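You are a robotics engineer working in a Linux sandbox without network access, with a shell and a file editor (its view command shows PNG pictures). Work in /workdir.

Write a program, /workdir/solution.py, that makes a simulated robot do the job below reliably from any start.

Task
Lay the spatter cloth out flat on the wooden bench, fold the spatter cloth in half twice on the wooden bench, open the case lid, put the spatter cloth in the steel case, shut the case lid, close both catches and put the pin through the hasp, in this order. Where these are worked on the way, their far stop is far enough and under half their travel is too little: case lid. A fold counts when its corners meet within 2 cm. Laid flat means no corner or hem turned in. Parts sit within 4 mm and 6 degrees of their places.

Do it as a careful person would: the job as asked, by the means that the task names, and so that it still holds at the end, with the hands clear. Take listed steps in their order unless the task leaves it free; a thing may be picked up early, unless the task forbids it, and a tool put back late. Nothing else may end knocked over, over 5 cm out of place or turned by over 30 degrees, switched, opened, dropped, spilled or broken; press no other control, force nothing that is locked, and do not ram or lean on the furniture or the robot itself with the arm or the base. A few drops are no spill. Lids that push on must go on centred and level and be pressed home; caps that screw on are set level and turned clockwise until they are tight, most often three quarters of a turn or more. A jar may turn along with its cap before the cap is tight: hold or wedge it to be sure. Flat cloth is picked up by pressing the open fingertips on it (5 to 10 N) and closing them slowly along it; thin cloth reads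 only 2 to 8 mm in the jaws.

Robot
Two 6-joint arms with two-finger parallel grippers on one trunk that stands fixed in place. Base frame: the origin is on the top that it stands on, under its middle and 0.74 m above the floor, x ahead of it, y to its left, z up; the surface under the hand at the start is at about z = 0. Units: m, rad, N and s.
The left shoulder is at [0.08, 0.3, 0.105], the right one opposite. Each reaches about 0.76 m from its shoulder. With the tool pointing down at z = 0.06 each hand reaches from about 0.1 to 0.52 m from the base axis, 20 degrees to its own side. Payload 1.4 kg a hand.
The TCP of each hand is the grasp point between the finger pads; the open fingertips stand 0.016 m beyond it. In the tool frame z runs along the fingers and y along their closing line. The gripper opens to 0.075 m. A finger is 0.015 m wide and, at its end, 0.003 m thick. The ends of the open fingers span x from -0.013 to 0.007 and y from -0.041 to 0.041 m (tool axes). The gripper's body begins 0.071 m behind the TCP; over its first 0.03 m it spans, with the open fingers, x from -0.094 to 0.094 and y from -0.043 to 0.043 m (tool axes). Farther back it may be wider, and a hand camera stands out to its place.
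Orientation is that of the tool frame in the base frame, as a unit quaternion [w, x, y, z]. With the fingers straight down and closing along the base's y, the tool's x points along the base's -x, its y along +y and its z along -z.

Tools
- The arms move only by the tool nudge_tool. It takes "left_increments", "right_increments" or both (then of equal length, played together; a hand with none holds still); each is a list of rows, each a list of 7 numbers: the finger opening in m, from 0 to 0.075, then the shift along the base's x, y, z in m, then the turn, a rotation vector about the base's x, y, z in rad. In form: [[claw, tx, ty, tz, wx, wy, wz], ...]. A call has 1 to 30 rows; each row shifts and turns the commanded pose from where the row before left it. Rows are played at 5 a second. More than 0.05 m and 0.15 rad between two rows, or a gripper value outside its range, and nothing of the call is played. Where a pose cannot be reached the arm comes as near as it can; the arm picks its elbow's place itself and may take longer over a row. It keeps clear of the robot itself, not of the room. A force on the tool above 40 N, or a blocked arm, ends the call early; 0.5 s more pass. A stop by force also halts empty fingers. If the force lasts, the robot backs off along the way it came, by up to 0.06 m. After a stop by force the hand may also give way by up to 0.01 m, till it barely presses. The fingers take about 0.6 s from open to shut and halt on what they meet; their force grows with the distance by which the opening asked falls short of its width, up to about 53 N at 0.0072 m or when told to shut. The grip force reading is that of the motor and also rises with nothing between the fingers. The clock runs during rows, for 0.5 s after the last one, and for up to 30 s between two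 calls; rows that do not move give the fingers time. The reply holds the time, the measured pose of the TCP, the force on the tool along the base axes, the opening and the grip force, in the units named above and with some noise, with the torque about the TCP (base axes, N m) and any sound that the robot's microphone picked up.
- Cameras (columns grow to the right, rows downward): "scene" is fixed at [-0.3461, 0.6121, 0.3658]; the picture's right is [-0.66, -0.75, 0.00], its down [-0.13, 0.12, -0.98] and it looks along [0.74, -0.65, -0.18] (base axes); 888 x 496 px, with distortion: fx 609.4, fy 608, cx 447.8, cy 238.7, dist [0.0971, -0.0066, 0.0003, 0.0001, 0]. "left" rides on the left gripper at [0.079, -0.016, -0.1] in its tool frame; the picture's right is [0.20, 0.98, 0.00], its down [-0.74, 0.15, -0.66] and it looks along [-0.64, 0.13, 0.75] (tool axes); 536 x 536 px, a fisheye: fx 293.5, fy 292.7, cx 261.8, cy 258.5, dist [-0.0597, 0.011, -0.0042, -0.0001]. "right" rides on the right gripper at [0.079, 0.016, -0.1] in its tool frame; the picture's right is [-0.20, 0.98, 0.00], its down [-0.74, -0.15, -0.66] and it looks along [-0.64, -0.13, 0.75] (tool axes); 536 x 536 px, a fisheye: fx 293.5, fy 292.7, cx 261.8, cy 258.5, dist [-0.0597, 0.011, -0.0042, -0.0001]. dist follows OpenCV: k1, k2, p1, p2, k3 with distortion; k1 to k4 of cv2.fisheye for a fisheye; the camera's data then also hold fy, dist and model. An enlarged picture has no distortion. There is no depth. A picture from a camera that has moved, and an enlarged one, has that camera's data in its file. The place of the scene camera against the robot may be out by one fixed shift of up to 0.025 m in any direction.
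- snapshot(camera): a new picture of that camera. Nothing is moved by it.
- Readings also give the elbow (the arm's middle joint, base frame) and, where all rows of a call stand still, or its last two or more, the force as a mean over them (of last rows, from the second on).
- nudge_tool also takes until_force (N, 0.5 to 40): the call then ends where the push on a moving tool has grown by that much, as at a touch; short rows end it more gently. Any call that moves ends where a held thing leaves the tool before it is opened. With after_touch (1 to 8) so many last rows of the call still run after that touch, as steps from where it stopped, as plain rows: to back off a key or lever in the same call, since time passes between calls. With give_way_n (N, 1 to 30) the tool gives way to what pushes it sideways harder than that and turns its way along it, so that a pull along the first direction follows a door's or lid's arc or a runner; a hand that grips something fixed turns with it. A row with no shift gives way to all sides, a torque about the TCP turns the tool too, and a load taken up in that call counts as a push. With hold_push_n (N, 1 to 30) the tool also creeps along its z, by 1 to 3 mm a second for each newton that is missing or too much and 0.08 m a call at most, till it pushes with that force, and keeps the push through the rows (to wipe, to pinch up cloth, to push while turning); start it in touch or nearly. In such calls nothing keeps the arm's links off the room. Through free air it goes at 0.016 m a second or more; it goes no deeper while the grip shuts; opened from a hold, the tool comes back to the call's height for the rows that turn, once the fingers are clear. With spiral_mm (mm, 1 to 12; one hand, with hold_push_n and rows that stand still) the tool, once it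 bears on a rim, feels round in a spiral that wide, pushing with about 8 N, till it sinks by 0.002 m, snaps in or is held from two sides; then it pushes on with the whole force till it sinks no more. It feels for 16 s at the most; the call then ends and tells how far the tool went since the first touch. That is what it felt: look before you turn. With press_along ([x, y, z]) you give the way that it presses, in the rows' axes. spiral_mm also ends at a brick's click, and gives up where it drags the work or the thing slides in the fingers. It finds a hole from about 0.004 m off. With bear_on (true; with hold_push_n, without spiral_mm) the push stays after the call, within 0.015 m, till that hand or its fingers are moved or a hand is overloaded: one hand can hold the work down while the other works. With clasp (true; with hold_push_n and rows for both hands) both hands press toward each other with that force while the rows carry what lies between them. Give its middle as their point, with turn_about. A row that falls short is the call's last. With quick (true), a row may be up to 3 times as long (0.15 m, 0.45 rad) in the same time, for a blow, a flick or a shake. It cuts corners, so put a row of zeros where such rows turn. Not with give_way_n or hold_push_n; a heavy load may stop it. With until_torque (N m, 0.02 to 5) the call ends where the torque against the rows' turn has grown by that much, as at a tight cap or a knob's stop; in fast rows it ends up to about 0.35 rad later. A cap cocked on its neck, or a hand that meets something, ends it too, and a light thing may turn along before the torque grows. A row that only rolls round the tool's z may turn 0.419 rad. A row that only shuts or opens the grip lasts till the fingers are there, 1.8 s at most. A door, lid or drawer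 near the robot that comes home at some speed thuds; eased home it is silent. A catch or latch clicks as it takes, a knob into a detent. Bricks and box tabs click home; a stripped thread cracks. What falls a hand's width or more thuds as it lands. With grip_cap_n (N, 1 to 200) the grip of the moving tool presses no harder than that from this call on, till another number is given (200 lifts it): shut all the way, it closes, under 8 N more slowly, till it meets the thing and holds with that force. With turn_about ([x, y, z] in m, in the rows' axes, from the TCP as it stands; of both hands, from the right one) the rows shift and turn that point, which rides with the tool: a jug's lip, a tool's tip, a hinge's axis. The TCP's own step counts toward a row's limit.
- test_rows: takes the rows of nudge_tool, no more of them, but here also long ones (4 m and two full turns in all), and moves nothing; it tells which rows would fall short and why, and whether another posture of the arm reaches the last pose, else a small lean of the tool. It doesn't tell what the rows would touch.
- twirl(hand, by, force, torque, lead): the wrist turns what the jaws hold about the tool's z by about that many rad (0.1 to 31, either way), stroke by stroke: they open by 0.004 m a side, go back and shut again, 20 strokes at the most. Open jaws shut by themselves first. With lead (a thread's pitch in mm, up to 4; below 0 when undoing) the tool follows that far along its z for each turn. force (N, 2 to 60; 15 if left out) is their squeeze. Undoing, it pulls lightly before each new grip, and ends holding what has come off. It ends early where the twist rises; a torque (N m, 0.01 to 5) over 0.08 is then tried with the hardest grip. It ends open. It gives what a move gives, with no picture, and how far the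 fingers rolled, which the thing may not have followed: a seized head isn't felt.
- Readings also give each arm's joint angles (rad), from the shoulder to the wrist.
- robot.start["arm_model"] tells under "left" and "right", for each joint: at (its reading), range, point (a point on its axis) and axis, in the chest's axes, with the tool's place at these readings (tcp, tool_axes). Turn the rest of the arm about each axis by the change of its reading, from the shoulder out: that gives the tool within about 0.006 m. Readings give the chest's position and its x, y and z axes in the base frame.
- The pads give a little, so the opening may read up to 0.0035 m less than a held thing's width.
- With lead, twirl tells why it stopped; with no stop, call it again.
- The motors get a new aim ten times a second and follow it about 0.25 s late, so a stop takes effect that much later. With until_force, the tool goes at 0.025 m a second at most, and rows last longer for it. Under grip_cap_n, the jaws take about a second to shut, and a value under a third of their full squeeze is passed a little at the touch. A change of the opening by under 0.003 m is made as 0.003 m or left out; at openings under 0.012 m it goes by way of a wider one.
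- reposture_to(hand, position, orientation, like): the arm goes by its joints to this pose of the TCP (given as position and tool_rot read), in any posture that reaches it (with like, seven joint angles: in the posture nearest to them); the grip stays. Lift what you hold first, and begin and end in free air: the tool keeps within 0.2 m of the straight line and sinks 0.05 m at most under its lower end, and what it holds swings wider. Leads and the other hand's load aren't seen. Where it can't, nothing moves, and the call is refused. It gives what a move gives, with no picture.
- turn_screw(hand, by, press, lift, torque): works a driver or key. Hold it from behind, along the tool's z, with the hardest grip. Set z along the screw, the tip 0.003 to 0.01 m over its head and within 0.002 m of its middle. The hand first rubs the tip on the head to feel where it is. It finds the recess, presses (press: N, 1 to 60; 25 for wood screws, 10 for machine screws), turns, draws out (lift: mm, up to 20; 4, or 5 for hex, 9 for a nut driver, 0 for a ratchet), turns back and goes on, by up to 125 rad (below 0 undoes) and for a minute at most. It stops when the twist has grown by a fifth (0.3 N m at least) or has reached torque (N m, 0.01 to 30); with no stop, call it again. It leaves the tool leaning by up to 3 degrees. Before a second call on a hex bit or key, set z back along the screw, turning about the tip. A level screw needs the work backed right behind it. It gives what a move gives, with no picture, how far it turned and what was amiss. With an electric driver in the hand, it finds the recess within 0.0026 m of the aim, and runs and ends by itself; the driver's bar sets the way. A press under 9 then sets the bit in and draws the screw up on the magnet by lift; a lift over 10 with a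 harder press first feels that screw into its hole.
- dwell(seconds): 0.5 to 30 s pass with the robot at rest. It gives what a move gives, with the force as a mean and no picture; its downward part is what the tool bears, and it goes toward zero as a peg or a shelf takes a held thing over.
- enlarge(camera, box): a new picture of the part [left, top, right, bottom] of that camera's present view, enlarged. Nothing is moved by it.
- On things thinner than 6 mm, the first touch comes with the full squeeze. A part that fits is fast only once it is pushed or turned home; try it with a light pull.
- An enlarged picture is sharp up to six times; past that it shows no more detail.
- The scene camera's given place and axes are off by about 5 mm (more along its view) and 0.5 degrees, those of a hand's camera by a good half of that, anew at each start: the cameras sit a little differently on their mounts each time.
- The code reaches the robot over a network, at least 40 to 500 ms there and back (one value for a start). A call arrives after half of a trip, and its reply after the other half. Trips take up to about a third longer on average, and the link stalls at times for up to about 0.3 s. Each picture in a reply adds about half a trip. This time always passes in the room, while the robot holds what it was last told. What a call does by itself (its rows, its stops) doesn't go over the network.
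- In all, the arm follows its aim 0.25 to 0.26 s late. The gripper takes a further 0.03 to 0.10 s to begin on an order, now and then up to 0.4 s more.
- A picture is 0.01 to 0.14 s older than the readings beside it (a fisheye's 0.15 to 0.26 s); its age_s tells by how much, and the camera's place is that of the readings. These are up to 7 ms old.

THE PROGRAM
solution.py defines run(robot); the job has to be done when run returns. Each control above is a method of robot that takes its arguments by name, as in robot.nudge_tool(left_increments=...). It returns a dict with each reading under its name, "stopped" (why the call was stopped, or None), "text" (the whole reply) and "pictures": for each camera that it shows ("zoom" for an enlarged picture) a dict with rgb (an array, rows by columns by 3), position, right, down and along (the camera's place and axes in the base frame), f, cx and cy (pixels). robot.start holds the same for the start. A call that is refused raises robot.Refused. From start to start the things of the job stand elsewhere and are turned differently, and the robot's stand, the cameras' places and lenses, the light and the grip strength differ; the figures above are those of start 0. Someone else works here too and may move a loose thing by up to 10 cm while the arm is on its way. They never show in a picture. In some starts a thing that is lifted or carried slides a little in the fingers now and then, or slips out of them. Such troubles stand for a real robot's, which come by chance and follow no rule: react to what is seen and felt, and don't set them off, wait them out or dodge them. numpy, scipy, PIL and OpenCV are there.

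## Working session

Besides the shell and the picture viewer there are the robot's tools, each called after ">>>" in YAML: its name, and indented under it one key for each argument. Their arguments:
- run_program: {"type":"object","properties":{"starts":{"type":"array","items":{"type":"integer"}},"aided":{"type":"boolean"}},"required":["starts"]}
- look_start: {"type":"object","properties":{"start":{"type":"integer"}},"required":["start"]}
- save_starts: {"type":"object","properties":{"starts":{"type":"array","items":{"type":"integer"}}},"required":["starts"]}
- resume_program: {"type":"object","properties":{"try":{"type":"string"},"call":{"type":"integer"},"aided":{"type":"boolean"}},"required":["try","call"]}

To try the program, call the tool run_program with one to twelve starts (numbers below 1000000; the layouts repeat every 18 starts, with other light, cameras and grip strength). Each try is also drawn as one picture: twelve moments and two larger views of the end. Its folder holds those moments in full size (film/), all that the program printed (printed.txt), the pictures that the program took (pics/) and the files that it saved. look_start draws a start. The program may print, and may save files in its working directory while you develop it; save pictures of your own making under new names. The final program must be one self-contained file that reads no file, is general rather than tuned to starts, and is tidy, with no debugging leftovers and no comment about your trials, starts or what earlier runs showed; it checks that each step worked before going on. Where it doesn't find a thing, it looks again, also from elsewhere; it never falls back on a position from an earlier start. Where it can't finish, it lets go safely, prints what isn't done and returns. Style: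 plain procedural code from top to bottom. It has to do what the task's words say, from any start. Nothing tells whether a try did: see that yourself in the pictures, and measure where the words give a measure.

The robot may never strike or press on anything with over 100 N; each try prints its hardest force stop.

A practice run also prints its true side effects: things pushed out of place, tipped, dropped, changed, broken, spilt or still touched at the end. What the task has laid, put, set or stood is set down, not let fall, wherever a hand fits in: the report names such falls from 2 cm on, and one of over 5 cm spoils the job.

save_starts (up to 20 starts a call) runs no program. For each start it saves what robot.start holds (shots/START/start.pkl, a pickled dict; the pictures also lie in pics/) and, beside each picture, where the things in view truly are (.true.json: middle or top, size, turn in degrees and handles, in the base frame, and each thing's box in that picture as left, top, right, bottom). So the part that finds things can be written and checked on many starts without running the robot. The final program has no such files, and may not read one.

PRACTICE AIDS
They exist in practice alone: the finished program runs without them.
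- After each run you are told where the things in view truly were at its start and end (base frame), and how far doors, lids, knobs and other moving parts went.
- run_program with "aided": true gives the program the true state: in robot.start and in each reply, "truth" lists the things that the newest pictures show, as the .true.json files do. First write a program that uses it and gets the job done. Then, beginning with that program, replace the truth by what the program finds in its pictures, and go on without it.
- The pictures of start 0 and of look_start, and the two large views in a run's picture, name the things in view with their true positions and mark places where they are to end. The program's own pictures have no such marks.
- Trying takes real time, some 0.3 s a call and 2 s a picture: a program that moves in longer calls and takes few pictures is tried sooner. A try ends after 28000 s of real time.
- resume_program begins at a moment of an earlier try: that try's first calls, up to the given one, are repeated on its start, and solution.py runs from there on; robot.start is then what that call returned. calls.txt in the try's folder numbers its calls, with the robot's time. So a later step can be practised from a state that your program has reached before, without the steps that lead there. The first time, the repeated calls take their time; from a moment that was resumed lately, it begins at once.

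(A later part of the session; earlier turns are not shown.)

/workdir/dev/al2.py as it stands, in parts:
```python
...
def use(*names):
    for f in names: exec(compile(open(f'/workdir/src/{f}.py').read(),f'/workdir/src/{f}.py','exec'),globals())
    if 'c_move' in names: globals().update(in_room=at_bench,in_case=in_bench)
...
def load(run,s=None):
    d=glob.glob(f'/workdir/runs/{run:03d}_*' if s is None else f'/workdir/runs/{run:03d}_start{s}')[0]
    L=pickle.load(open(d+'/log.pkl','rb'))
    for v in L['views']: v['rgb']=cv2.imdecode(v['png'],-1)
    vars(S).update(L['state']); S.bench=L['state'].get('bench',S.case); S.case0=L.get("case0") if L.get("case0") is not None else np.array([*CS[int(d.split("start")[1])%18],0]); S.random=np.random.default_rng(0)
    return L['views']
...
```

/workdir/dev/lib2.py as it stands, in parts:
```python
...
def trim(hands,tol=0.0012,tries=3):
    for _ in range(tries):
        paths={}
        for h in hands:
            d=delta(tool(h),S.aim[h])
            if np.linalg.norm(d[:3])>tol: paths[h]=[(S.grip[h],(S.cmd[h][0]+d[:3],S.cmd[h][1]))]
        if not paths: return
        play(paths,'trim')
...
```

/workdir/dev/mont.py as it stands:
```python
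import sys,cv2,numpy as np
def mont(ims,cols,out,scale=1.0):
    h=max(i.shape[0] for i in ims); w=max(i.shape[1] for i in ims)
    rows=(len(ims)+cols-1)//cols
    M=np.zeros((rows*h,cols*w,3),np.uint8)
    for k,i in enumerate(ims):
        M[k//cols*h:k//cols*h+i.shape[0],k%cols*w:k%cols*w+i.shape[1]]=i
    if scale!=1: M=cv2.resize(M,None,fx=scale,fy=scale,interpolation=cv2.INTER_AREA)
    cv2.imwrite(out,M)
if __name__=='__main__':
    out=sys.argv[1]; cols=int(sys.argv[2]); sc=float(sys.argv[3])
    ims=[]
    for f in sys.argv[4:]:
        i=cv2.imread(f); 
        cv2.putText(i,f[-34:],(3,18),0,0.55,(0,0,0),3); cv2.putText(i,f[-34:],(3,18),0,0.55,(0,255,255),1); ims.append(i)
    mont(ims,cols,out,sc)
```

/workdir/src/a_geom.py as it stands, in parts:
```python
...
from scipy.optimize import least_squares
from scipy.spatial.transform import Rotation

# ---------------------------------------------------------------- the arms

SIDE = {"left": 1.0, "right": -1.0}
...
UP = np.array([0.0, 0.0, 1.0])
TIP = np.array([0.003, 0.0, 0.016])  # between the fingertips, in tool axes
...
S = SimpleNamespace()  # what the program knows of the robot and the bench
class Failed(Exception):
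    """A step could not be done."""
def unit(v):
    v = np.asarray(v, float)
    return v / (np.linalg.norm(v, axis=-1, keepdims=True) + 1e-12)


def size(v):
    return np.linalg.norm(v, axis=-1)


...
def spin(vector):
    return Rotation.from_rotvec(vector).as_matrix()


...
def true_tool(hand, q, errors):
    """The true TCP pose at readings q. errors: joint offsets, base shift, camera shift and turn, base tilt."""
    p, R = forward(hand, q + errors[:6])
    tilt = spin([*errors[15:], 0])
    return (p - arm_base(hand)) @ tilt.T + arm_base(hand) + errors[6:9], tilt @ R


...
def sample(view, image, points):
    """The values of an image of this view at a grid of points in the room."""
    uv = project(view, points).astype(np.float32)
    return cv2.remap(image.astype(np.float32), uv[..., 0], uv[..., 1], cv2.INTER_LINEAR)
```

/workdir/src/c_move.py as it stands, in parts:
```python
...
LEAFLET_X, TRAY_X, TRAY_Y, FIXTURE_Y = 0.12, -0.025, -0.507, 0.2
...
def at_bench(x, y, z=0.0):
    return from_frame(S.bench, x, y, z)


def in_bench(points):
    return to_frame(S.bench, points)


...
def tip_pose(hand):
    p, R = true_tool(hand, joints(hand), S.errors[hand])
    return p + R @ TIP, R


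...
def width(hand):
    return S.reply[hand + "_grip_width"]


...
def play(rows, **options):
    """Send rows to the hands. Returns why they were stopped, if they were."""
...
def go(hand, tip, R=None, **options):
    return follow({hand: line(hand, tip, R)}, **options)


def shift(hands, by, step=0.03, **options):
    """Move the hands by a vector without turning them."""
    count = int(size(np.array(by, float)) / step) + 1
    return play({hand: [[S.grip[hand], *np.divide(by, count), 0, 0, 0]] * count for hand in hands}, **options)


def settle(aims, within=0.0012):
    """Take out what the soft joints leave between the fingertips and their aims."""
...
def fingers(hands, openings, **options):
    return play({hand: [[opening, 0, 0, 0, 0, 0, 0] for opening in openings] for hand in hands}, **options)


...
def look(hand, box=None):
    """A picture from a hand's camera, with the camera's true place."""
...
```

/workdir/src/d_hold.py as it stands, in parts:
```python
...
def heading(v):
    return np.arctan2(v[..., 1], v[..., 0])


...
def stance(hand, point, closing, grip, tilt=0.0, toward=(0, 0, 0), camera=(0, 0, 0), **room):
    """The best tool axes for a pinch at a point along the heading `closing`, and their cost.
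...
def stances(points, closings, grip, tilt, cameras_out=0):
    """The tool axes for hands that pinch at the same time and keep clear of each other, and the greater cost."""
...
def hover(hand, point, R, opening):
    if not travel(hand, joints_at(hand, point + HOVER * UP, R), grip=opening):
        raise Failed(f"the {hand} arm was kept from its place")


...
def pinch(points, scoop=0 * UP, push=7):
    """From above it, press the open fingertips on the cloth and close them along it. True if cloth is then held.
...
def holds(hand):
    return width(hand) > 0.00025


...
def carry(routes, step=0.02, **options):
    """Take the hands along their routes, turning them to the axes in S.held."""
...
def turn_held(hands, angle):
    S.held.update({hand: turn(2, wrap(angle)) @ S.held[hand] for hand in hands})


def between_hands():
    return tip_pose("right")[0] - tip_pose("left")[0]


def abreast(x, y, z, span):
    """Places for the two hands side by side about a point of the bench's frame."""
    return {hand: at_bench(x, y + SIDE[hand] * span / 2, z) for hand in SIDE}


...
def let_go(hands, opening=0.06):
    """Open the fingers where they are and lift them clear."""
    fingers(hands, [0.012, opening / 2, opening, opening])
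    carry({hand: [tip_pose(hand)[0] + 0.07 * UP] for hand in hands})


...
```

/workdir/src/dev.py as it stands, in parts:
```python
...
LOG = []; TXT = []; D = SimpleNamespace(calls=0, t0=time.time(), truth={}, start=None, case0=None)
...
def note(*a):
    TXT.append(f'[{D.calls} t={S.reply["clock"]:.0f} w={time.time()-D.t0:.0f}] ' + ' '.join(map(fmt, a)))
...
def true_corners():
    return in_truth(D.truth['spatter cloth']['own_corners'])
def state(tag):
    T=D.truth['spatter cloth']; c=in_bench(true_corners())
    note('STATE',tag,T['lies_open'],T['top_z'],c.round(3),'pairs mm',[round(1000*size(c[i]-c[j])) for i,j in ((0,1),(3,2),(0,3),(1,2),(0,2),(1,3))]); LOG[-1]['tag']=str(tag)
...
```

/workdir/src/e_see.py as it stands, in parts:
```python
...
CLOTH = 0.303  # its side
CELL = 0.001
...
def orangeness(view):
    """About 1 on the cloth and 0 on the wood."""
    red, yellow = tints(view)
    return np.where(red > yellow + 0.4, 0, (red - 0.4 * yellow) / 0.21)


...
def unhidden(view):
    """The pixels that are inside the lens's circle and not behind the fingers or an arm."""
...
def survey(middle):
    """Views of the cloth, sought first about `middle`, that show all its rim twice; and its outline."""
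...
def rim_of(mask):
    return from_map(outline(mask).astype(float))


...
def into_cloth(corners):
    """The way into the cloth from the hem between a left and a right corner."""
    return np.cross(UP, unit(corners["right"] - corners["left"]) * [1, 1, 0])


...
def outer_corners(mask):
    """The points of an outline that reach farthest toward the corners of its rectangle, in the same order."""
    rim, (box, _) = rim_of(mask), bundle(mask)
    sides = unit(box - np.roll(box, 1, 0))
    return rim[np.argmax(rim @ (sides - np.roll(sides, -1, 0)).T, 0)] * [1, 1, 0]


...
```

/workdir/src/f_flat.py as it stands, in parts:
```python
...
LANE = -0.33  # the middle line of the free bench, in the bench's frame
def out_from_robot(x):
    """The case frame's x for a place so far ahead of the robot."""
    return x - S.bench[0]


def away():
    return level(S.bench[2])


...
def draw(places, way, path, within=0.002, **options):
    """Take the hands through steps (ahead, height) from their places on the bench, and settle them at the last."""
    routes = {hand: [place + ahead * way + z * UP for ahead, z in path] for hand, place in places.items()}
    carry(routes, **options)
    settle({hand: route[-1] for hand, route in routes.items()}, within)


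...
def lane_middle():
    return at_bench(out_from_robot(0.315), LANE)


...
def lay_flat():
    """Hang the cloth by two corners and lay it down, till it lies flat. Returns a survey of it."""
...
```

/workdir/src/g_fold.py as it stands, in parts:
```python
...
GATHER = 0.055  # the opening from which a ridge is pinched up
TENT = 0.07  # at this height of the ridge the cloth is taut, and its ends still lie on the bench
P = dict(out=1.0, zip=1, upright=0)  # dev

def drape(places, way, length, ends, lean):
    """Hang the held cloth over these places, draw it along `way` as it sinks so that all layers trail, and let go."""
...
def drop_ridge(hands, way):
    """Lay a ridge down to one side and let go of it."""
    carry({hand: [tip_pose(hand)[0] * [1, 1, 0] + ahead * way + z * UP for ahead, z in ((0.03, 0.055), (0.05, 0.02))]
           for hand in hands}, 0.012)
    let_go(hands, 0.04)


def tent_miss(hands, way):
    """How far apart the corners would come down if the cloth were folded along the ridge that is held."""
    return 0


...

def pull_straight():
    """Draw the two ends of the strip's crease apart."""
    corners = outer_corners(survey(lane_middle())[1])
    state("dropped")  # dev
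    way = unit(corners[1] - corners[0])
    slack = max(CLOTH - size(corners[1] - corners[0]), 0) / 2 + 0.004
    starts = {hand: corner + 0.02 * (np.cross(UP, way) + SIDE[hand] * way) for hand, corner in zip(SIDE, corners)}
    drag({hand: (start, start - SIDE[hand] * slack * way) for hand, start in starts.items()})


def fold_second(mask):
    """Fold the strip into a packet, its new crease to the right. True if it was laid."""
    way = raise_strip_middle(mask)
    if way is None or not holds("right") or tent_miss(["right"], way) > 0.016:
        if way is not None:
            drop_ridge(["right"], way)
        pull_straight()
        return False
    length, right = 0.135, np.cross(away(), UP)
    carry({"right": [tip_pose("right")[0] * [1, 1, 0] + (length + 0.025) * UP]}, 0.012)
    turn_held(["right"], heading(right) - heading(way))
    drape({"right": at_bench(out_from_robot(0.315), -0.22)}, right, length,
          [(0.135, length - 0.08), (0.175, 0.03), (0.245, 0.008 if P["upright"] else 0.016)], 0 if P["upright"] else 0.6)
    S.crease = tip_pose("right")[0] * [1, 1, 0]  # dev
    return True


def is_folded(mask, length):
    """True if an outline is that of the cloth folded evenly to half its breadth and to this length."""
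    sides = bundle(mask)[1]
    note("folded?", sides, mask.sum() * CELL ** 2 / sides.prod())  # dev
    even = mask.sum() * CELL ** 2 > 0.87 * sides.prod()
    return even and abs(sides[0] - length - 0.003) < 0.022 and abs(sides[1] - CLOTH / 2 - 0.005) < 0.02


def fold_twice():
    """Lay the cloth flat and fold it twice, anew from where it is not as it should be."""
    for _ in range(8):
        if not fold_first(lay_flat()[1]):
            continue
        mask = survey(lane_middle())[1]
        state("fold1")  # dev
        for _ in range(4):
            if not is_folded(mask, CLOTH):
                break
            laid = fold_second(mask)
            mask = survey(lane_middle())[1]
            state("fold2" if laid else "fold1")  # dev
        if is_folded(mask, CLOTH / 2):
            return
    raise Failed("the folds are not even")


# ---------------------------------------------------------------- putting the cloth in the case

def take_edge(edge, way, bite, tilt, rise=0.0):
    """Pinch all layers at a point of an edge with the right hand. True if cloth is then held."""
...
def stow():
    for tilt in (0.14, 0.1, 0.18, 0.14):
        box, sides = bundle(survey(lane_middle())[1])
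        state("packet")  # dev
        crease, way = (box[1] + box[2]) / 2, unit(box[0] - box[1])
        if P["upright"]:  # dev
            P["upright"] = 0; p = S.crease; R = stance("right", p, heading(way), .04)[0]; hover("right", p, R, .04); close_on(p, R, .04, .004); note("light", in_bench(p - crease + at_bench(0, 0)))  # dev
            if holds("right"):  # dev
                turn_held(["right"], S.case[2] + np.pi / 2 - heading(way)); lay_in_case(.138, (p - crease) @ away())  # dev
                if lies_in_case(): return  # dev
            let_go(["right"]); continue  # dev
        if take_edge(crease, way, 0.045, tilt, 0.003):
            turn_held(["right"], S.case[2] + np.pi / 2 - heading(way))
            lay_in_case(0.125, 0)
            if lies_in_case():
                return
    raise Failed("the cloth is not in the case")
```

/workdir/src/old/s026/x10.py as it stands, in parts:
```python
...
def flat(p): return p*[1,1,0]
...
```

```bash
cd /workdir; cat > /tmp/t1.py <<'E'
exec(open('/workdir/dev/al2.py').read()); use('b_calib','c_move','d_hold','e_see')
def TC(v): return at_bench(*(np.array(v['truth']['spatter cloth']['own_corners'])-S.case0).T)
def reach_of(view, tip, way, aside, offsets):
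    steps, orange, clear, lines = np.arange(0.03, 0.21, CELL), orangeness(view), unhidden(view), []
    for sign in (-1, 1):
        grid = tip * [1, 1, 0] + CELL * UP + sign * steps[:, None] * way + offsets[:, None, None] * aside
        seen, cloth = sample(view, clear, grid) > 0.99, sample(view, orange, grid) > 0.5
        hem = (cloth & seen)[:, :-6] & np.all([(seen & ~cloth)[:, k:k - 6] for k in range(1, 6)], 0)
        found = hem.any(1)
        if found.sum() < 4: return None
        x, y = offsets[found], steps[np.argmax(hem[found] * np.arange(hem.shape[1]), 1)] + CELL / 2
        lines.append(theilslopes(y, x, method='joint')[:2])
    return np.array(lines)
from scipy.stats import theilslopes
for run in (33,):
  for d in sorted(glob.glob(f'/workdir/runs/{run:03d}_*')):
    s=int(d.split('start')[1]); V=load(run,s); last={}
    for i,v in enumerate(V):
        if v.get('tag')=='tent2':
            h=v['hand']; way=into_cloth(v['tips']); t=v['tips'][h]; inward=SIDE[h]*np.cross(way,UP)
            C=TC(v); k=np.argsort(size((C-t)[:,:2]))[:2]; k=k[np.argsort((C[k]-t)@way)]; e=(C[k]-t)@way*1000; last[h]=k
            L=reach_of(v,t,way,inward,np.arange(0,.09,.005))
            P=[u for u in V[max(i-6,0):i] if u.get('hand')==h and 'pinch' in u['where']][-2]
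            p,R=true_tool(h,P['q'],S.errors[h]); t0=p+R@TIP; L0=reach_of(P,t0,way,inward,np.arange(0,.09,.005)); e0=(TC(P)[k]-t0)@way*1000
            f=lambda L:None if L is None else (1000*L@[-.015,1]).round()
            print(f'{s:4d} {h:5s} pre true',e0.round(),'seen',f(L0),' tent true',e.round(),f'd {e.sum():.0f}','seen',f(L),'' if L is None else f'd {np.diff(f(L))[0]}')
        if v.get('tag')=='fold1' and last:
            C=in_bench(TC(v)); print('      strip far-near',{h:(1000*(C[k[1]]-C[k[0]])).round().tolist() for h,k in last.items()}); last={}
E
python3 /tmp/t1.py
```

```text
   0 left  pre true [-149.  153.] seen [155. 146.]  tent true [-93. 105.] d 12 seen [ 97. 101.] d 4.0
   0 right pre true [-156.  146.] seen [164. 141.]  tent true [-78.  84.] d 6 seen [90. 79.] d -11.0
      strip far-near {'left': [5.0, -15.0, 2.0], 'right': [-24.0, -18.0, -9.0]}
  10 left  pre true [-153.  150.] seen [150. 148.]  tent true [-96. 102.] d 7 seen [100. 102.] d 2.0
  10 right pre true [-150.  147.] seen [155. 150.]  tent true [-90.  98.] d 7 seen [97. 98.] d 1.0
      strip far-near {'left': [3.0, -2.0, 1.0], 'right': [3.0, -3.0, 2.0]}
 108 left  pre true [-158.  146.] seen [156. 145.]  tent true [-111.   95.] d -17 seen [114.  93.] d -21.0
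 108 right pre true [-153.  144.] seen [158. 151.]  tent true [-113.   90.] d -22 seen [117.  94.] d -23.0
 108 left  pre true [-158.  143.] seen [159. 142.]  tent true [-98.  72.] d -26 seen [101.  72.] d -29.0
 108 right pre true [-156.  144.] seen [159. 150.]  tent true [-97.  66.] d -30 seen [100.  67.] d -33.0
 112 left  pre true [-158.  148.] seen [158. 147.]  tent true [-106.  103.] d -3 seen [106. 105.] d -1.0
 112 right pre true [-151.  141.] seen [168. 149.]  tent true [-99.  97.] d -2 seen [101. 103.] d 2.0
      strip far-near {'left': [7.0, 0.0, 1.0], 'right': [1.0, -9.0, 2.0]}
 115 left  pre true [-147.  145.] seen [155. 114.]  tent true [-116.   67.] d -48 seen [116.  70.] d -46.0
 115 right pre true [-152.  150.] seen [153. 146.]  tent true [-87.  94.] d 7 seen [93. 92.] d -1.0
 115 left  pre true [-150.  151.] seen [149. 129.]  tent true [-72.  39.] d -34 seen [77. 65.] d -12.0
 115 right pre true [-152.  149.] seen [155. 147.]  tent true [-89.  91.] d 3 seen [92. 89.] d -3.0
 115 left  pre true [-152.  148.] seen [152. 130.]  tent true [-103.   79.] d -24 seen [104.  79.] d -25.0
 115 right pre true [-154.  150.] seen [154. 149.]  tent true [-90.  95.] d 5 seen [95. 93.] d -2.0
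 118 left  pre true [-155.  148.] seen [160. 151.]  tent true [-95.  94.] d -1 seen [96. 97.] d 1.0
 118 right pre true [-151.  149.] seen [156. 153.]  tent true [-89.  96.] d 7 seen [94. 96.] d 2.0
      strip far-near {'left': [-2.0, 2.0, 2.0], 'right': [6.0, 0.0, 3.0]}
   4 left  pre true [-151.  154.] seen [150. 152.]  tent true [-99. 105.] d 6 seen [102. 104.] d 2.0
   4 right pre true [-150.  148.] seen [155. 145.]  tent true [-88.  99.] d 10 seen [94. 96.] d 2.0
      strip far-near {'left': [4.0, -2.0, 1.0], 'right': [4.0, -6.0, 1.0]}
   7 left  pre true [-155.  144.] seen [148.  74.]  tent true [-104.   79.] d -25 seen [104.  81.] d -23.0
   7 right pre true [-146.  148.] seen [165. 152.]  tent true [-100.   99.] d -2 seen [106. 101.] d -5.0
   7 left  pre true [-154.  142.] seen [154. 139.]  tent true [-118.   81.] d -38 seen [119.  79.] d -40.0
   7 right pre true [-148.  150.] seen [176. 153.]  tent true [-90.  95.] d 6 seen [98. 95.] d -3.0
```

```bash
cd /workdir; python3 - <<'E'
s=open('/workdir/src/g_fold.py').read()
a=s.index("def tent_miss"); b=s.index("def pull_straight")
new='''def hems_about(hand, way, inward, offsets, at):
    """How far the cloth reaches on the bench behind and ahead of a hand's fingertips, by that hand's camera.

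    The hems are traced at offsets along `inward`, and measured at the offset `at`. NaN for one that is hidden."""
    view, steps, reaches = look(hand), np.arange(0.03, 0.21, CELL), []
    orange, clear = orangeness(view), unhidden(view)
    for sign in (-1, 1):
        grid = tip_pose(hand)[0] * [1, 1, 0] + CELL * UP + sign * steps[:, None] * way + offsets[:, None, None] * inward
        seen, cloth = sample(view, clear, grid) > 0.99, sample(view, orange, grid) > 0.5
        hem = (cloth & seen)[:, :-6] & np.all([(seen & ~cloth)[:, k:k - 6] for k in range(1, 6)], 0)
        found = hem.any(1)
        ends = steps[np.argmax(hem[found] * np.arange(hem.shape[1]), 1)] + CELL / 2
        reaches.append(theilslopes(ends, offsets[found] - at, method="joint")[1] if found.sum() > 5 else np.nan)
    note("hems", hand, 1000 * np.array(reaches), "true", np.sort(1000 * (true_corners() - tip_pose(hand)[0]) @ way).round(), width(hand))  # dev
    LOG[-1].update(tag=f"hems{tip_pose(hand)[0][2] > .03 and S.grip[hand] == 0:d}", way=way)  # dev
    return reaches


def on_middle(hand, point, way, inward):
    """A point of the cloth's middle line, set right by a look from above it."""
    behind, ahead = hems_about(hand, way, inward, np.arange(0.01, 0.12, 0.005), 0.03)
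    off = (tip_pose(hand)[0] - point) @ way + (ahead - behind) / 2
    return point + 0.6 * off * way if abs(behind + ahead - CLOTH) < 0.016 and abs(off) < 0.012 else point


def raise_middle(mask):
    """Pinch up a ridge across the flat cloth, a hand at each end of it. Returns the way across it, or None."""
    corners = outer_corners(mask)
    ends = {"left": corners[[0, 3]].mean(0), "right": corners[[1, 2]].mean(0)}
    way = into_cloth(ends)
    inward = {hand: SIDE[hand] * np.cross(way, UP) for hand in SIDE}
    points = {hand: ends[hand] + 0.018 * inward[hand] for hand in SIDE}
    x, y, _ = in_bench(points["right"])
    if x < TRAY_X + 0.04:
        points["right"] += max(TRAY_Y + 0.02 - y, 0) * inward["right"]
    axes, cost = stances(points, dict.fromkeys(SIDE, heading(way)), GATHER, 0, 1)
    note("ridge1", cost, *(x for h in SIDE for x in (axes[h][:, 0], axes[h][:, 2])), S.trim)  # dev
    for hand in ("right", "left"):
        points[hand] += 0.01 * inward[hand] * (axes[hand][:, 0] @ inward[hand] > 0)
        tilt = S.trim[hand][1] + P["tilt"] * max(size(axes[hand][:2, 2]) - 0.2, 0)
        hover(hand, points[hand], spin(tilt * np.cross(way, UP)) @ axes[hand], GATHER)
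    for hand in SIDE:
        points[hand] = on_middle(hand, points[hand], way, inward[hand]) + (S.trim[hand][0] + 0.002 - OVERLAP[hand] / 2) * way
    if not pinch(points, push=P["push"]):
        let_go(SIDE)
        return None
    draw({hand: points[hand] - 0.0015 * inward[hand] for hand in SIDE}, way, [(0, TENT)], 0.003, step=0.012)
    return way


def halves_match(way, within):
    """True if the two halves of the raised cloth are as long as they should be. If not, trims the next pinch."""
    way, good = into_cloth({hand: tip_pose(hand)[0] for hand in SIDE}), True
    for hand in SIDE:
        behind, ahead = hems_about(hand, way, SIDE[hand] * np.cross(way, UP), np.arange(0, 0.09, 0.005), -0.015)
        miss = ahead - behind - OVERLAP[hand] + 0.002
        good &= holds(hand) and abs(miss) < within and ahead + behind > 0.175
        if abs(miss) > 0.014:
            S.trim[hand] += np.sign(miss) * np.array([0.002, -0.02])
        elif abs(miss) > 0:
            S.trim[hand][0] += 0.25 * miss
        note("MISS1", hand, 1000 * miss, 1000 * (ahead + behind))  # dev
    return good


def fold_first(mask, within):
    """Fold the flat cloth into a strip that lies across the lane, its crease toward the robot. True if it was laid."""
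    way = raise_middle(mask)
    if way is None:
        return False
    if not halves_match(way, within):
        drop_ridge(SIDE, way)
        return False
    length, span = (CLOTH - GATHER) / 2 + 0.006, size(between_hands())
    carry({hand: [tip_pose(hand)[0] * [1, 1, 0] + (length + 0.025) * UP] for hand in SIDE}, 0.015)
    turn_held(SIDE, S.bench[2] - heading(way))
    places = abreast(min(out_from_robot(0.445), 0.105), LANE, 0, span)
    drape(places, -away(), length, [(0.135, length - 0.07), (0.175, 0.03), (0.19, 0.016)], 0.6)
    return True


def close_on(point, way):
    """Let go of the ridge, and close the right hand on it at another point, clear of what lies flat."""
    fingers(["right"], [0.012, 0.03])
    shift(["right"], 0.035 * UP)
    go("right", point + 0.04 * UP, stance("right", point + 0.006 * UP, heading(way), 0.05)[0], grip=0.045)
    go("right", point + 0.01 * UP)
    settle({"right": point + 0.006 * UP})
    openings = [*np.arange(0.04, 0, -0.004), 0, 0, 0]
    play({"right": [[opening, 0, 0, 0.0002 * (-1) ** k, 0, 0, 0] for k, opening in enumerate(openings)]})
    S.held["right"] = tip_pose("right")[1]
    look("right"); note("closed", width("right"))  # dev


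def raise_strip_middle(mask):
    """Pinch up a ridge at the strip's crease, where both layers come, work it across, and hold it by its middle.

    Returns the way across the ridge and whether all layers are held."""
    corners = outer_corners(mask)
    crease, way = corners[:2].mean(0), unit(corners[1] - corners[0])
    across, rim = np.cross(UP, way), rim_of(mask) - crease
    middle = rim[abs(rim @ way) < 0.03] @ across
    crease, breadth = crease + middle.min() * across, np.ptp(middle)
    point = crease + 0.006 * across
    R, cost = stance("right", point, heading(way), 0.068)
    note("ridge2", cost, R[:, 2], breadth, S.trim)  # dev
    hover("right", point, R, 0.068)
    point = on_middle("right", point, way, across) + S.trim["strip"][0] * way
    if not pinch({"right": point}):
        return way, False
    go("right", point + 0.008 * UP)
    reached, goals, spare = 0.04, [0.33, 0.62, 0.9, 0.55], 3
    while goals:
        close_on(point + (goals[0] * breadth - 0.006) * across, way)
        if width("right") > ALL_LAYERS or spare == 0:
            reached = goals.pop(0)
        else:
            goals.insert(0, (reached + goals[0]) / 2)
            spare -= 1
    draw({"right": point + (reached * breadth - 0.006) * across}, way, [(0, TENT)], 0.003, step=0.012)
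    return way, holds("right")


def ends_match(way, within):
    """True if the two halves of the raised strip are equally long. If not, trims the next pinch."""
    behind, ahead = hems_about("right", way, np.cross(UP, way), np.arange(-0.06, 0.061, 0.005), 0.05)
    note("MISS2", 1000 * (ahead - behind), 1000 * (ahead + behind))  # dev
    if abs(ahead - behind) < 0.03:
        S.trim["strip"][0] += 0.25 * (ahead - behind)
    return abs(ahead - behind) < within and 0.175 < ahead + behind < 0.235


'''
s=s[:a]+new+s[b:]
a=s.index("def fold_second"); b=s.index("def is_folded")
s=s[:a]+'''def fold_second(mask, within):
    """Fold the strip into a packet, its new crease to the right. True if it was laid."""
    way, held = raise_strip_middle(mask)
    if not (held and ends_match(way, within)):
        drop_ridge(["right"], way) if held else let_go(["right"])
        pull_straight()
        return False
    length, right = 0.135, np.cross(away(), UP)
    turn_held(["right"], heading(right) - heading(way))
    carry({"right": [tip_pose("right")[0] * [1, 1, 0] + (length + 0.025) * UP]}, 0.012)
    path = [(0.125, length - 0.03), (0.165, length - 0.035), (0.205, length - 0.06), (0.235, 0.045), (0.245, 0.016)]
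    drape({"right": at_bench(out_from_robot(0.35), -0.2)}, right, length, path, 0.6)
    return True


'''+s[b:]
a=s.index("def fold_twice"); b=s.index("# ---------------------------------------------------------------- putting")
s=s[:a]+'''def fold_twice():
    """Lay the cloth flat and fold it twice, anew from where it is not as it should be."""
    S.trim = {name: np.zeros(2) for name in (*SIDE, "strip")}
    for attempt in range(8):
        if not fold_first(lay_flat()[1], 0.009 + 0.001 * attempt):
            continue
        mask = survey(lane_middle())[1]
        state("fold1")  # dev
        for retry in range(5):
            if not is_folded(mask, CLOTH):
                break
            laid = fold_second(mask, 0.01 + 0.001 * retry)
            mask = survey(lane_middle())[1]
            state("fold2" if laid else "fold1")  # dev
        if is_folded(mask, CLOTH / 2):
            return
    raise Failed("the folds are not even")


'''+s[b:]
a=s.index('        if P["upright"]:'); b=s.index("        if take_edge(crease")
s=s[:a]+s[b:]
s=s.replace('''P = dict(out=1.0, zip=1, upright=0)  # dev''','''OVERLAP = {"left": 0.005, "right": -0.006}  # the top layer's lead at each end; it makes up for the second fold's
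ALL_LAYERS = 0.00285  # the jaws read more than this on four layers
P = dict(tilt=0, push=7)  # dev''')
open('/workdir/src/g_fold.py','w').write(s)
s=open('/workdir/src/a_geom.py').read().replace("from scipy.spatial.transform import Rotation\n","from scipy.spatial.transform import Rotation\nfrom scipy.stats import theilslopes\n"); open('/workdir/src/a_geom.py','w').write(s)
E
python3 dev/v26.py 33 flat,near,turned 7 7 116 12 17 8; for s in 116 12 17 8; do echo $s $(grep -E "STATE|\] (LAY|SWAP|turn |drag|FAILED)" runs/033_start$s/log.txt | sed -E 's/^\[[0-9]+ t=([0-9]+)[^]]*\] (STATE )?/\1:/' | awk '{print $1 (($1 ~ /flat|near|turned/)? "("$2")":"")}' ); done
```

```text
116 23:flat(0.3) 23:turn 55:turned(0.33) 55:drag 105:near(0.39) 105:drag 162:near(0.46) 187:LAY 242:flat(0.83) 242:drag 298:near(0.87) 298:drag 313:drag 333:near(0.88) 333:drag 387:near(0.78) 387:drag 429:near(0.77) 455:SWAP 499:flat(0.59) 520:LAY
12 29:flat(0.31) 29:turn 73:turned(0.35) 73:drag 136:near(0.44) 136:drag 207:near(0.52) 236:LAY 301:flat(0.95) 301:drag 370:near(0.95) 370:drag 440:near(0.94) 479:SWAP
17 26:flat(0.27) 26:turn 59:turned(0.32) 59:drag 112:near(0.37) 112:drag 164:near(0.38) 193:LAY 261:flat(0.57) 261:turn 305:flat(0.53) 305:turn 351:flat(0.48) 351:drag 411:near(0.61) 411:drag 481:near(0.61) 481:drag
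8 23:flat(0.3) 23:turn 54:turned(0.33) 54:drag 108:near(0.38) 108:drag 154:near(0.41) 179:LAY 240:flat(0.79) 240:turn 270:flat(0.56) 270:drag 323:near(0.58) 323:drag 377:near(0.6) 400:near(0.6) 424:near(0.6) 448:near(0.6) 448:drag 507:near(0.6)
```

View /workdir/dev/a.png

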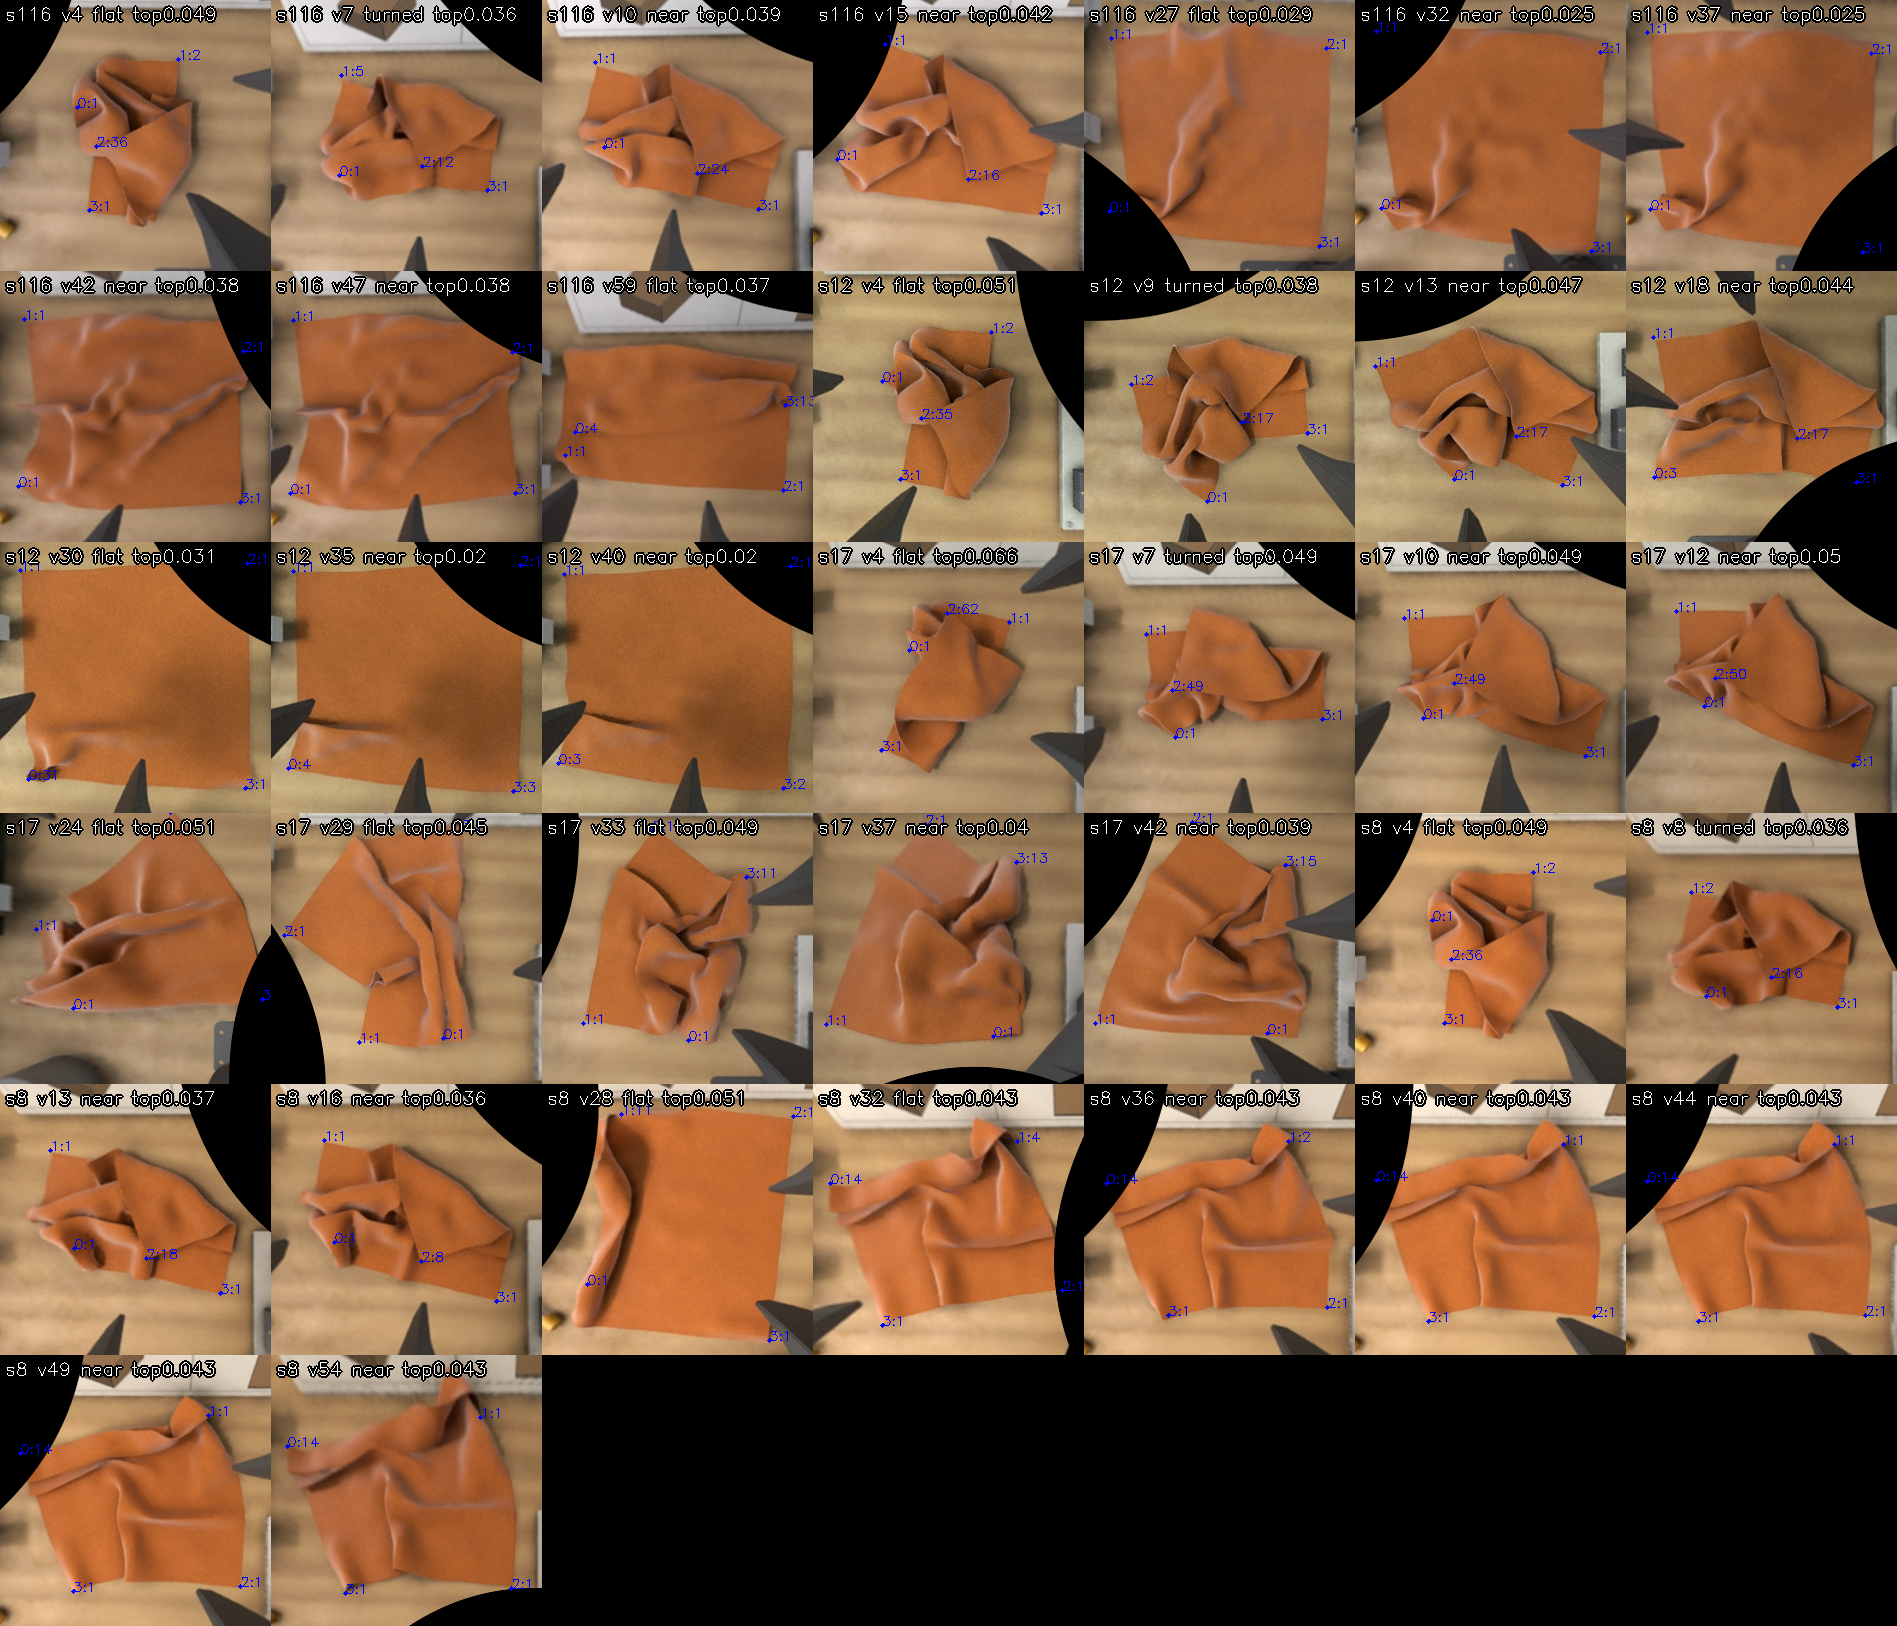

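```bash
cd /workdir; grep -E "\] (take|ends|corner_near|pinched|hem|drag) " runs/033_start8/log.txt | tail -16 | cut -c1-170; python3 - <<'E'
import re,collections,glob
T=collections.Counter(); N=collections.Counter(); tot=0
for f in glob.glob('/workdir/runs/033_start*/log.txt'):
    t0=0; c0=0
    for l in open(f):
        m=re.match(r'\[(\d+) t=(\d+) w=(\d+)\]     (\S+) ',l)
        if m and int(m[1])!=c0:
            k='/'.join(m[4].split('/')[-2:]); dt=int(m[2])-t0; t0=int(m[2]); c0=int(m[1]); T[k]+=dt; N[k]+=1; tot+=dt
for k,v in T.most_common(24): print(f'{k:35s} {100*v/tot:.1f}% n={N[k]} {v/N[k]:.1f}s')
E
grep -E "^\[(2[5-9]|3[0-9]|4[0-9]|5[0-2]) " runs/033_start12/log.txt | cut -c1-100 | grep -v view | awk '{print $1,$2,$3,$4,$5,$6}' | tr '\n' ';'
```

```text
[156 t=270 w=515] ends 0.2446 c3:2 1.488 0.0143 c2:1 1.287 0.01192
[156 t=270 w=515] drag left -0.07166 [-0.12,-0.2525,0.0] [-0.155,-0.199,0.0] right -0.0935 [-0.0811,-0.4672,-0.0] [-0.1167,-0.461,0.0]
[185 t=323 w=612] ends 0.2223 c3:10 3.077 0.02253 c2:0 1.35 0.01175
[185 t=323 w=612] drag left -0.06453 [-0.1149,-0.2639,0.0] [-0.1499,-0.199,0.0] right -0.06219 [-0.1038,-0.4637,-0.0] [-0.1367,-0.461,0.0]
[218 t=377 w=719] ends 0.2262 c3:3 2.487 0.02012 c2:2 1.647 0.01129
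[218 t=377 w=720] take 12.07 0 0 0
[228 t=400 w=751] ends 0.2252 c3:3 3.055 0.02199 c2:2 1.605 0.01165
[228 t=400 w=751] take 13.68 0 0 0
[240 t=424 w=784] ends 0.2255 c3:3 3.08 0.0196 c2:2 1.582 0.01149
[240 t=424 w=784] take 15.75 0 0 0
[252 t=448 w=819] ends 0.2257 c3:3 3.359 0.02021 c2:3 1.787 0.01142
[252 t=448 w=819] drag left -0.08737 [-0.1171,-0.2576,0.0] [-0.1521,-0.199,0.0] right 0.02301 [-0.1166,-0.4628,-0.0] [-0.1367,-0.461,0.0]
[282 t=507 w=935] ends 0.2237 c3:4 3.066 0.02489 c2:2 1.619 0.01154
[282 t=507 w=935] take 1.001 1 0.4185 -0.1013
[285 t=518 w=949] corner_near 71.36 [-0.011,-0.0013,0.0]
[286 t=518 w=950] corner_near 1.34 [-0.0025,-0.0002,0.0]
look_over/travel                    32.1% n=481 4.0s
hover/travel                        14.4% n=163 5.4s
park/travel                         7.3% n=155 2.9s
draw/carry                          5.5% n=94 3.5s
bear_down/settle                    3.0% n=195 0.9s
take_corners/pinch                  2.9% n=25 7.2s
set_on/bear_down                    2.6% n=110 1.4s
draw/settle                         2.5% n=172 0.9s
hang/stretch                        2.4% n=112 1.3s
raise_middle/pinch                  2.3% n=19 7.5s
pinch/bear_down                     2.3% n=83 1.7s
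hang/carry                          1.8% n=22 5.0s
bear_down/shift                     1.8% n=115 0.9s
ease/settle                         1.8% n=118 0.9s
let_go/fingers                      1.7% n=27 3.8s
ease/shift                          1.6% n=89 1.1s
raise_strip_middle/fingers          1.4% n=22 4.0s
close_on/fingers                    1.1% n=7 9.7s
turn_cloth/bear_down                1.0% n=38 1.7s
drag/slide                          1.0% n=29 2.2s
raise_strip_middle/pinch            1.0% n=5 12.0s
lift_off/shift                      1.0% n=48 1.2s
turn_heap/turn_cloth                0.9% n=15 3.5s
set_on/go                           0.8% n=49 1.0s
[25 t=53 w=84] survey/park/travel l 1;[26 t=57 w=88] survey/look_over/travel r 14;[28 t=60 w=94] survey/look_over/travel r 8;[30 t=66 w=99] survey/look_over/travel r 14;[32 t=70 w=104] survey/look_over/travel r 10;[34 t=73 w=109] survey/look_over/travel r 3;[35 t=73 w=111] STATE turned 0.35;[35 t=73 w=111] to_turn -0.08408 ;[35 t=73 w=112] ends 0.1966 c0:66;[35 t=73 w=112] drag left -0.07956;[36 t=81 w=119] set_on/hover/travel r 25;[37 t=82 w=121] drag/set_on/go r 2;[38 t=83 w=122] pull_out/drag/set_on/settle r 1;[39 t=85 w=123] drag/set_on/bear_down r 2;[40 t=86 w=124] drag/set_on/bear_down/settle r 1;[41 t=87 w=127] drag/set_on/bear_down/shift r 1;[42 t=89 w=131] pull_out/drag/set_on/bear_down r 5;[43 t=95 w=149] set_on/hover/travel l 25;[44 t=97 w=153] drag/set_on/go l 2;[45 t=98 w=156] pull_out/drag/set_on/settle l 1;[46 t=99 w=160] drag/set_on/bear_down l 2;[47 t=100 w=163] drag/set_on/bear_down/settle l 1;[48 t=102 w=167] drag/set_on/bear_down/settle l 1;[49 t=103 w=170] drag/set_on/bear_down/shift l 1;[50 t=105 w=175] pull_out/drag/set_on/bear_down l 5;[51 t=108 w=184] pull_out/drag/slide l 11;[51 t=108 w=184] pull_out/drag/slide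 r 11;[52 t=109 w=188] drag/lift_off/ease/shift l 2;[52 t=109 w=188] drag/lift_off/ease/shift r 2;
```

```bash
cd /workdir; grep -E "^\[(156|16[3-9]|17[0-5]|185) " runs/033_start8/log.txt | grep -v " view " | cut -c1-230; cat > /tmp/t2.py <<'E'
import re,glob,sys,numpy as np
for run in sys.argv[1:]:
  for f in sorted(glob.glob(f'/workdir/runs/{int(run):03d}_start*/log.txt')):
    plan={}; press={}
    for l in open(f):
        if re.search(r'\] drag ',l):
            plan={m[0][0]:(np.array(eval(m[2])),np.array(eval(m[3]))) for m in re.findall(r'(left|right) (\S+) (\S+) (\S+)',l)}
        m=re.search(r'(set_on/bear_down|drag/slide) ([lr]) \d+ tip (\S+) F (\S+)',l)
        if m and m[2] in plan:
            tip=np.array(eval(m[3])); F=eval(m[4])
            if 'bear' in m[1]: press[m[2]]=(tip,F)
            else:
                a,b=plan[m[2]]; p,F0=press[m[2]]; d=b-a; n=np.linalg.norm(d)
                print(f.split('/')[-2],m[2],f'len {1000*n:.0f} start miss',(1000*(p-a)).round(),'F',F0[2],'went',round(1000*(tip-p)@d/n),'z',round(1000*tip[2],1),'F',F[2], 'STOP' if 'stopped' in l else '')
E
python3 /tmp/t2.py 33 | grep " l " | head -32
```

```text
[156 t=270 w=514] STATE flat 0.56 0.043 [[0.043,-0.188,0.014],[0.103,-0.425,0.004],[-0.095,-0.484,0.001],[-0.141,-0.242,0.001]] pairs mm [245.0,246.0,192.0,207.0,327.0,305.0]
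[156 t=270 w=514] flat? 0.5572 [0.1948,0.2444,0.2245,0.2416] [0.3093,0.3315]
[156 t=270 w=515] hem 5.454 -0.1838 c3:2 c2:1
[156 t=270 w=515] hem 11.02 1.228 c0:14 c3:2
[156 t=270 w=515] hem 13.58 -1.826 c2:1 c1:15
[156 t=270 w=515] hem 16.37 2.878 c1:15 c0:14
[156 t=270 w=515] ends 0.2446 c3:2 1.488 0.0143 c2:1 1.287 0.01192
[156 t=270 w=515] drag left -0.07166 [-0.12,-0.2525,0.0] [-0.155,-0.199,0.0] right -0.0935 [-0.0811,-0.4672,-0.0] [-0.1167,-0.461,0.0]
[163 t=281 w=530]     pull_out/drag/set_on/bear_down r 5 tip [-0.0731,-0.4684,0.0026] F [-1.3,0.6,5.7] M [0.05,0.03,0.0] w 0 42.4 
[164 t=287 w=545]     set_on/hover/travel l 23 tip [-0.1337,-0.2245,0.0651] F [0.4,-0.6,0.8] M [0.05,-0.03,0.03] w 0 41.4 
[165 t=288 w=548]     drag/set_on/go l 2 tip [-0.1351,-0.2283,0.0148] F [0.0,0.1,0.4] M [0.04,0.01,0.0] w 0 41.6 
[166 t=288 w=550]     pull_out/drag/set_on/settle l 1 tip [-0.1361,-0.2268,0.0107] F [0.1,0.6,0.7] M [0.04,-0.04,0.01] w 0 41 
[167 t=289 w=553]     drag/set_on/bear_down l 2 tip [-0.1235,-0.2518,0.0103] F [-0.2,2.7,-0.7] M [-0.01,0.01,0.01] w 0 41.3 
[168 t=290 w=556]     drag/set_on/bear_down/settle l 1 tip [-0.1202,-0.2513,0.0079] F [-1.3,1.9,0.5] M [-0.02,-0.01,0.04] w 0 41.8 
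[169 t=291 w=560]     drag/set_on/bear_down/shift l 1 tip [-0.1195,-0.2535,0.0053] F [-2.3,0.8,5.9] M [0.0,0.08,-0.01] w 0 41 
[170 t=292 w=565]     pull_out/drag/set_on/bear_down l 5 tip [-0.1199,-0.2536,0.0053] F [-1.9,-0.7,7.7] M [0.04,0.08,-0.02] w 0 41.2 
[171 t=294 w=571]     pull_out/drag/slide l 6 tip [-0.141,-0.2338,0.0042] F [2.0,-3.6,4.1] M [-0.05,-0.04,-0.02] w 0 41.3 
[171 t=294 w=571]     pull_out/drag/slide r 6 tip [-0.0855,-0.4672,0.0029] F [3.1,0.3,4.1] M [-0.04,-0.04,-0.02] w 0 42.7 
[172 t=295 w=574]     drag/lift_off/ease/shift l 2 tip [-0.1513,-0.1971,0.0215] F [0.0,-0.2,-0.6] M [-0.03,-0.02,0.0] w 0 41.3 
[172 t=295 w=574]     drag/lift_off/ease/shift r 2 tip [-0.1129,-0.4609,0.0318] F [0.3,-0.6,-0.7] M [0.04,-0.04,0.02] w 0 42.5 
[173 t=296 w=575]     drag/lift_off/ease/settle l 1 tip [-0.1463,-0.2284,0.0371] F [-0.4,-0.3,-0.5] M [-0.03,0.01,0.05] w 0 42.2 
[173 t=296 w=575]     drag/lift_off/ease/settle r 1 tip [-0.0878,-0.4673,0.0318] F [-0.7,-0.3,-1.1] M [0.02,0.01,-0.01] w 0 42.8 
[174 t=297 w=576]     drag/lift_off/ease/settle l 1 tip [-0.1432,-0.2291,0.0285] F [-0.4,2.0,-0.4] M [0.04,-0.05,-0.02] w 0 41.1 
[175 t=298 w=577]     pull_out/drag/lift_off/shift l 2 tip [-0.1415,-0.2298,0.0596] F [1.0,-0.6,-1.6] M [-0.02,-0.02,-0.01] w 0 42.2 
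[175 t=298 w=577]     pull_out/drag/lift_off/shift r 2 tip [-0.0861,-0.4689,0.069] F [0.1,0.4,-0.7] M [0.0,-0.03,-0.03] w 0 43 
[185 t=323 w=611] STATE near 0.58 0.043 [[0.044,-0.188,0.014],[0.103,-0.425,0.002],[-0.119,-0.478,0.001],[-0.129,-0.265,0.001]] pairs mm [245.0,213.0,190.0,228.0,333.0,282.0]
[185 t=323 w=612] ends 0.2223 c3:10 3.077 0.02253 c2:0 1.35 0.01175
[185 t=323 w=612] drag left -0.06453 [-0.1149,-0.2639,0.0] [-0.1499,-0.199,0.0] right -0.06219 [-0.1038,-0.4637,-0.0] [-0.1367,-0.461,0.0]
033_start0 l len 76 start miss [ 4. -4. -0.] F 4.5 went 55 z -1.5 F 6.2 
033_start10 l len 84 start miss [ 5. -8.  2.] F 5.9 went 58 z 1.8 F 6.0 
033_start108 l len 71 start miss [ 1. -1.  3.] F 6.3 went 53 z 2.7 F 6.3 
033_start112 l len 77 start miss [ 4. -8.  2.] F 4.8 went 47 z 1.3 F 3.7 
033_start112 l len 107 start miss [ 3. -7.  5.] F 4.7 went 79 z 3.1 F 6.3 
033_start115 l len 77 start miss [ 5. -5. -0.] F 3.9 went 53 z -1.4 F 5.6 
033_start116 l len 90 start miss [ 4. -7.  2.] F 4.3 went 59 z -0.1 F 3.0 
033_start116 l len 104 start miss [ 4. -7.  3.] F 5.1 went 78 z 1.7 F 5.9 
033_start116 l len 3 start miss [ 0. -2.  2.] F 5.7 went -1 z 1.4 F 5.3 
033_start116 l len 86 start miss [ 1. -0.  2.] F 6.2 went 74 z 1.5 F 4.7 
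033_start118 l len 114 start miss [ 1. -1.  2.] F 4.8 went 77 z 1.5 F 4.3 
033_start12 l len 97 start miss [ 2. -2.  0.] F 5.4 went 54 z -0.2 F 4.3 
033_start12 l len 119 start miss [  3. -10.   4.] F 4.5 went 94 z 2.0 F 6.4 
033_start12 l len 5 start miss [-0. -2.  2.] F 5.8 went 2 z 2.2 F 5.7 
033_start12 l len 24 start miss [ 0. -1.  2.] F 4.8 went 15 z 2.6 F 5.4 
033_start17 l len 84 start miss [ 1. -2.  3.] F 6.6 went 52 z 3.0 F 4.0 
033_start17 l len 95 start miss [-0. -0.  4.] F 6.5 went 63 z 2.6 F 3.7 
033_start17 l len 51 start miss [ 2. -9.  6.] F 5.3 went 30 z 5.3 F 6.6 
033_start17 l len 13 start miss [ 2. -3.  3.] F 6.0 went 2 z 4.0 F 4.1 
033_start4 l len 96 start miss [  3. -10.   2.] F 4.4 went 69 z -0.3 F 6.3 
033_start7 l len 107 start miss [ 2. -6.  0.] F 5.6 went 88 z -0.5 F 4.8 
033_start8 l len 97 start miss [ 0. -2.  5.] F 5.6 went 62 z 4.3 F 4.2 
033_start8 l len 108 start miss [  4. -10.   7.] F 4.2 went 76 z 4.1 F 4.5 
033_start8 l len 64 start miss [ 0. -1.  5.] F 7.7 went 28 z 4.2 F 4.1 
033_start8 l len 74 start miss [ 0. -2.  5.] F 5.9 went 35 z 3.9 F 4.4 
033_start8 l len 68 start miss [ 1. -3.  6.] F 6.1 went 33 z 4.6 F 4.2 
```

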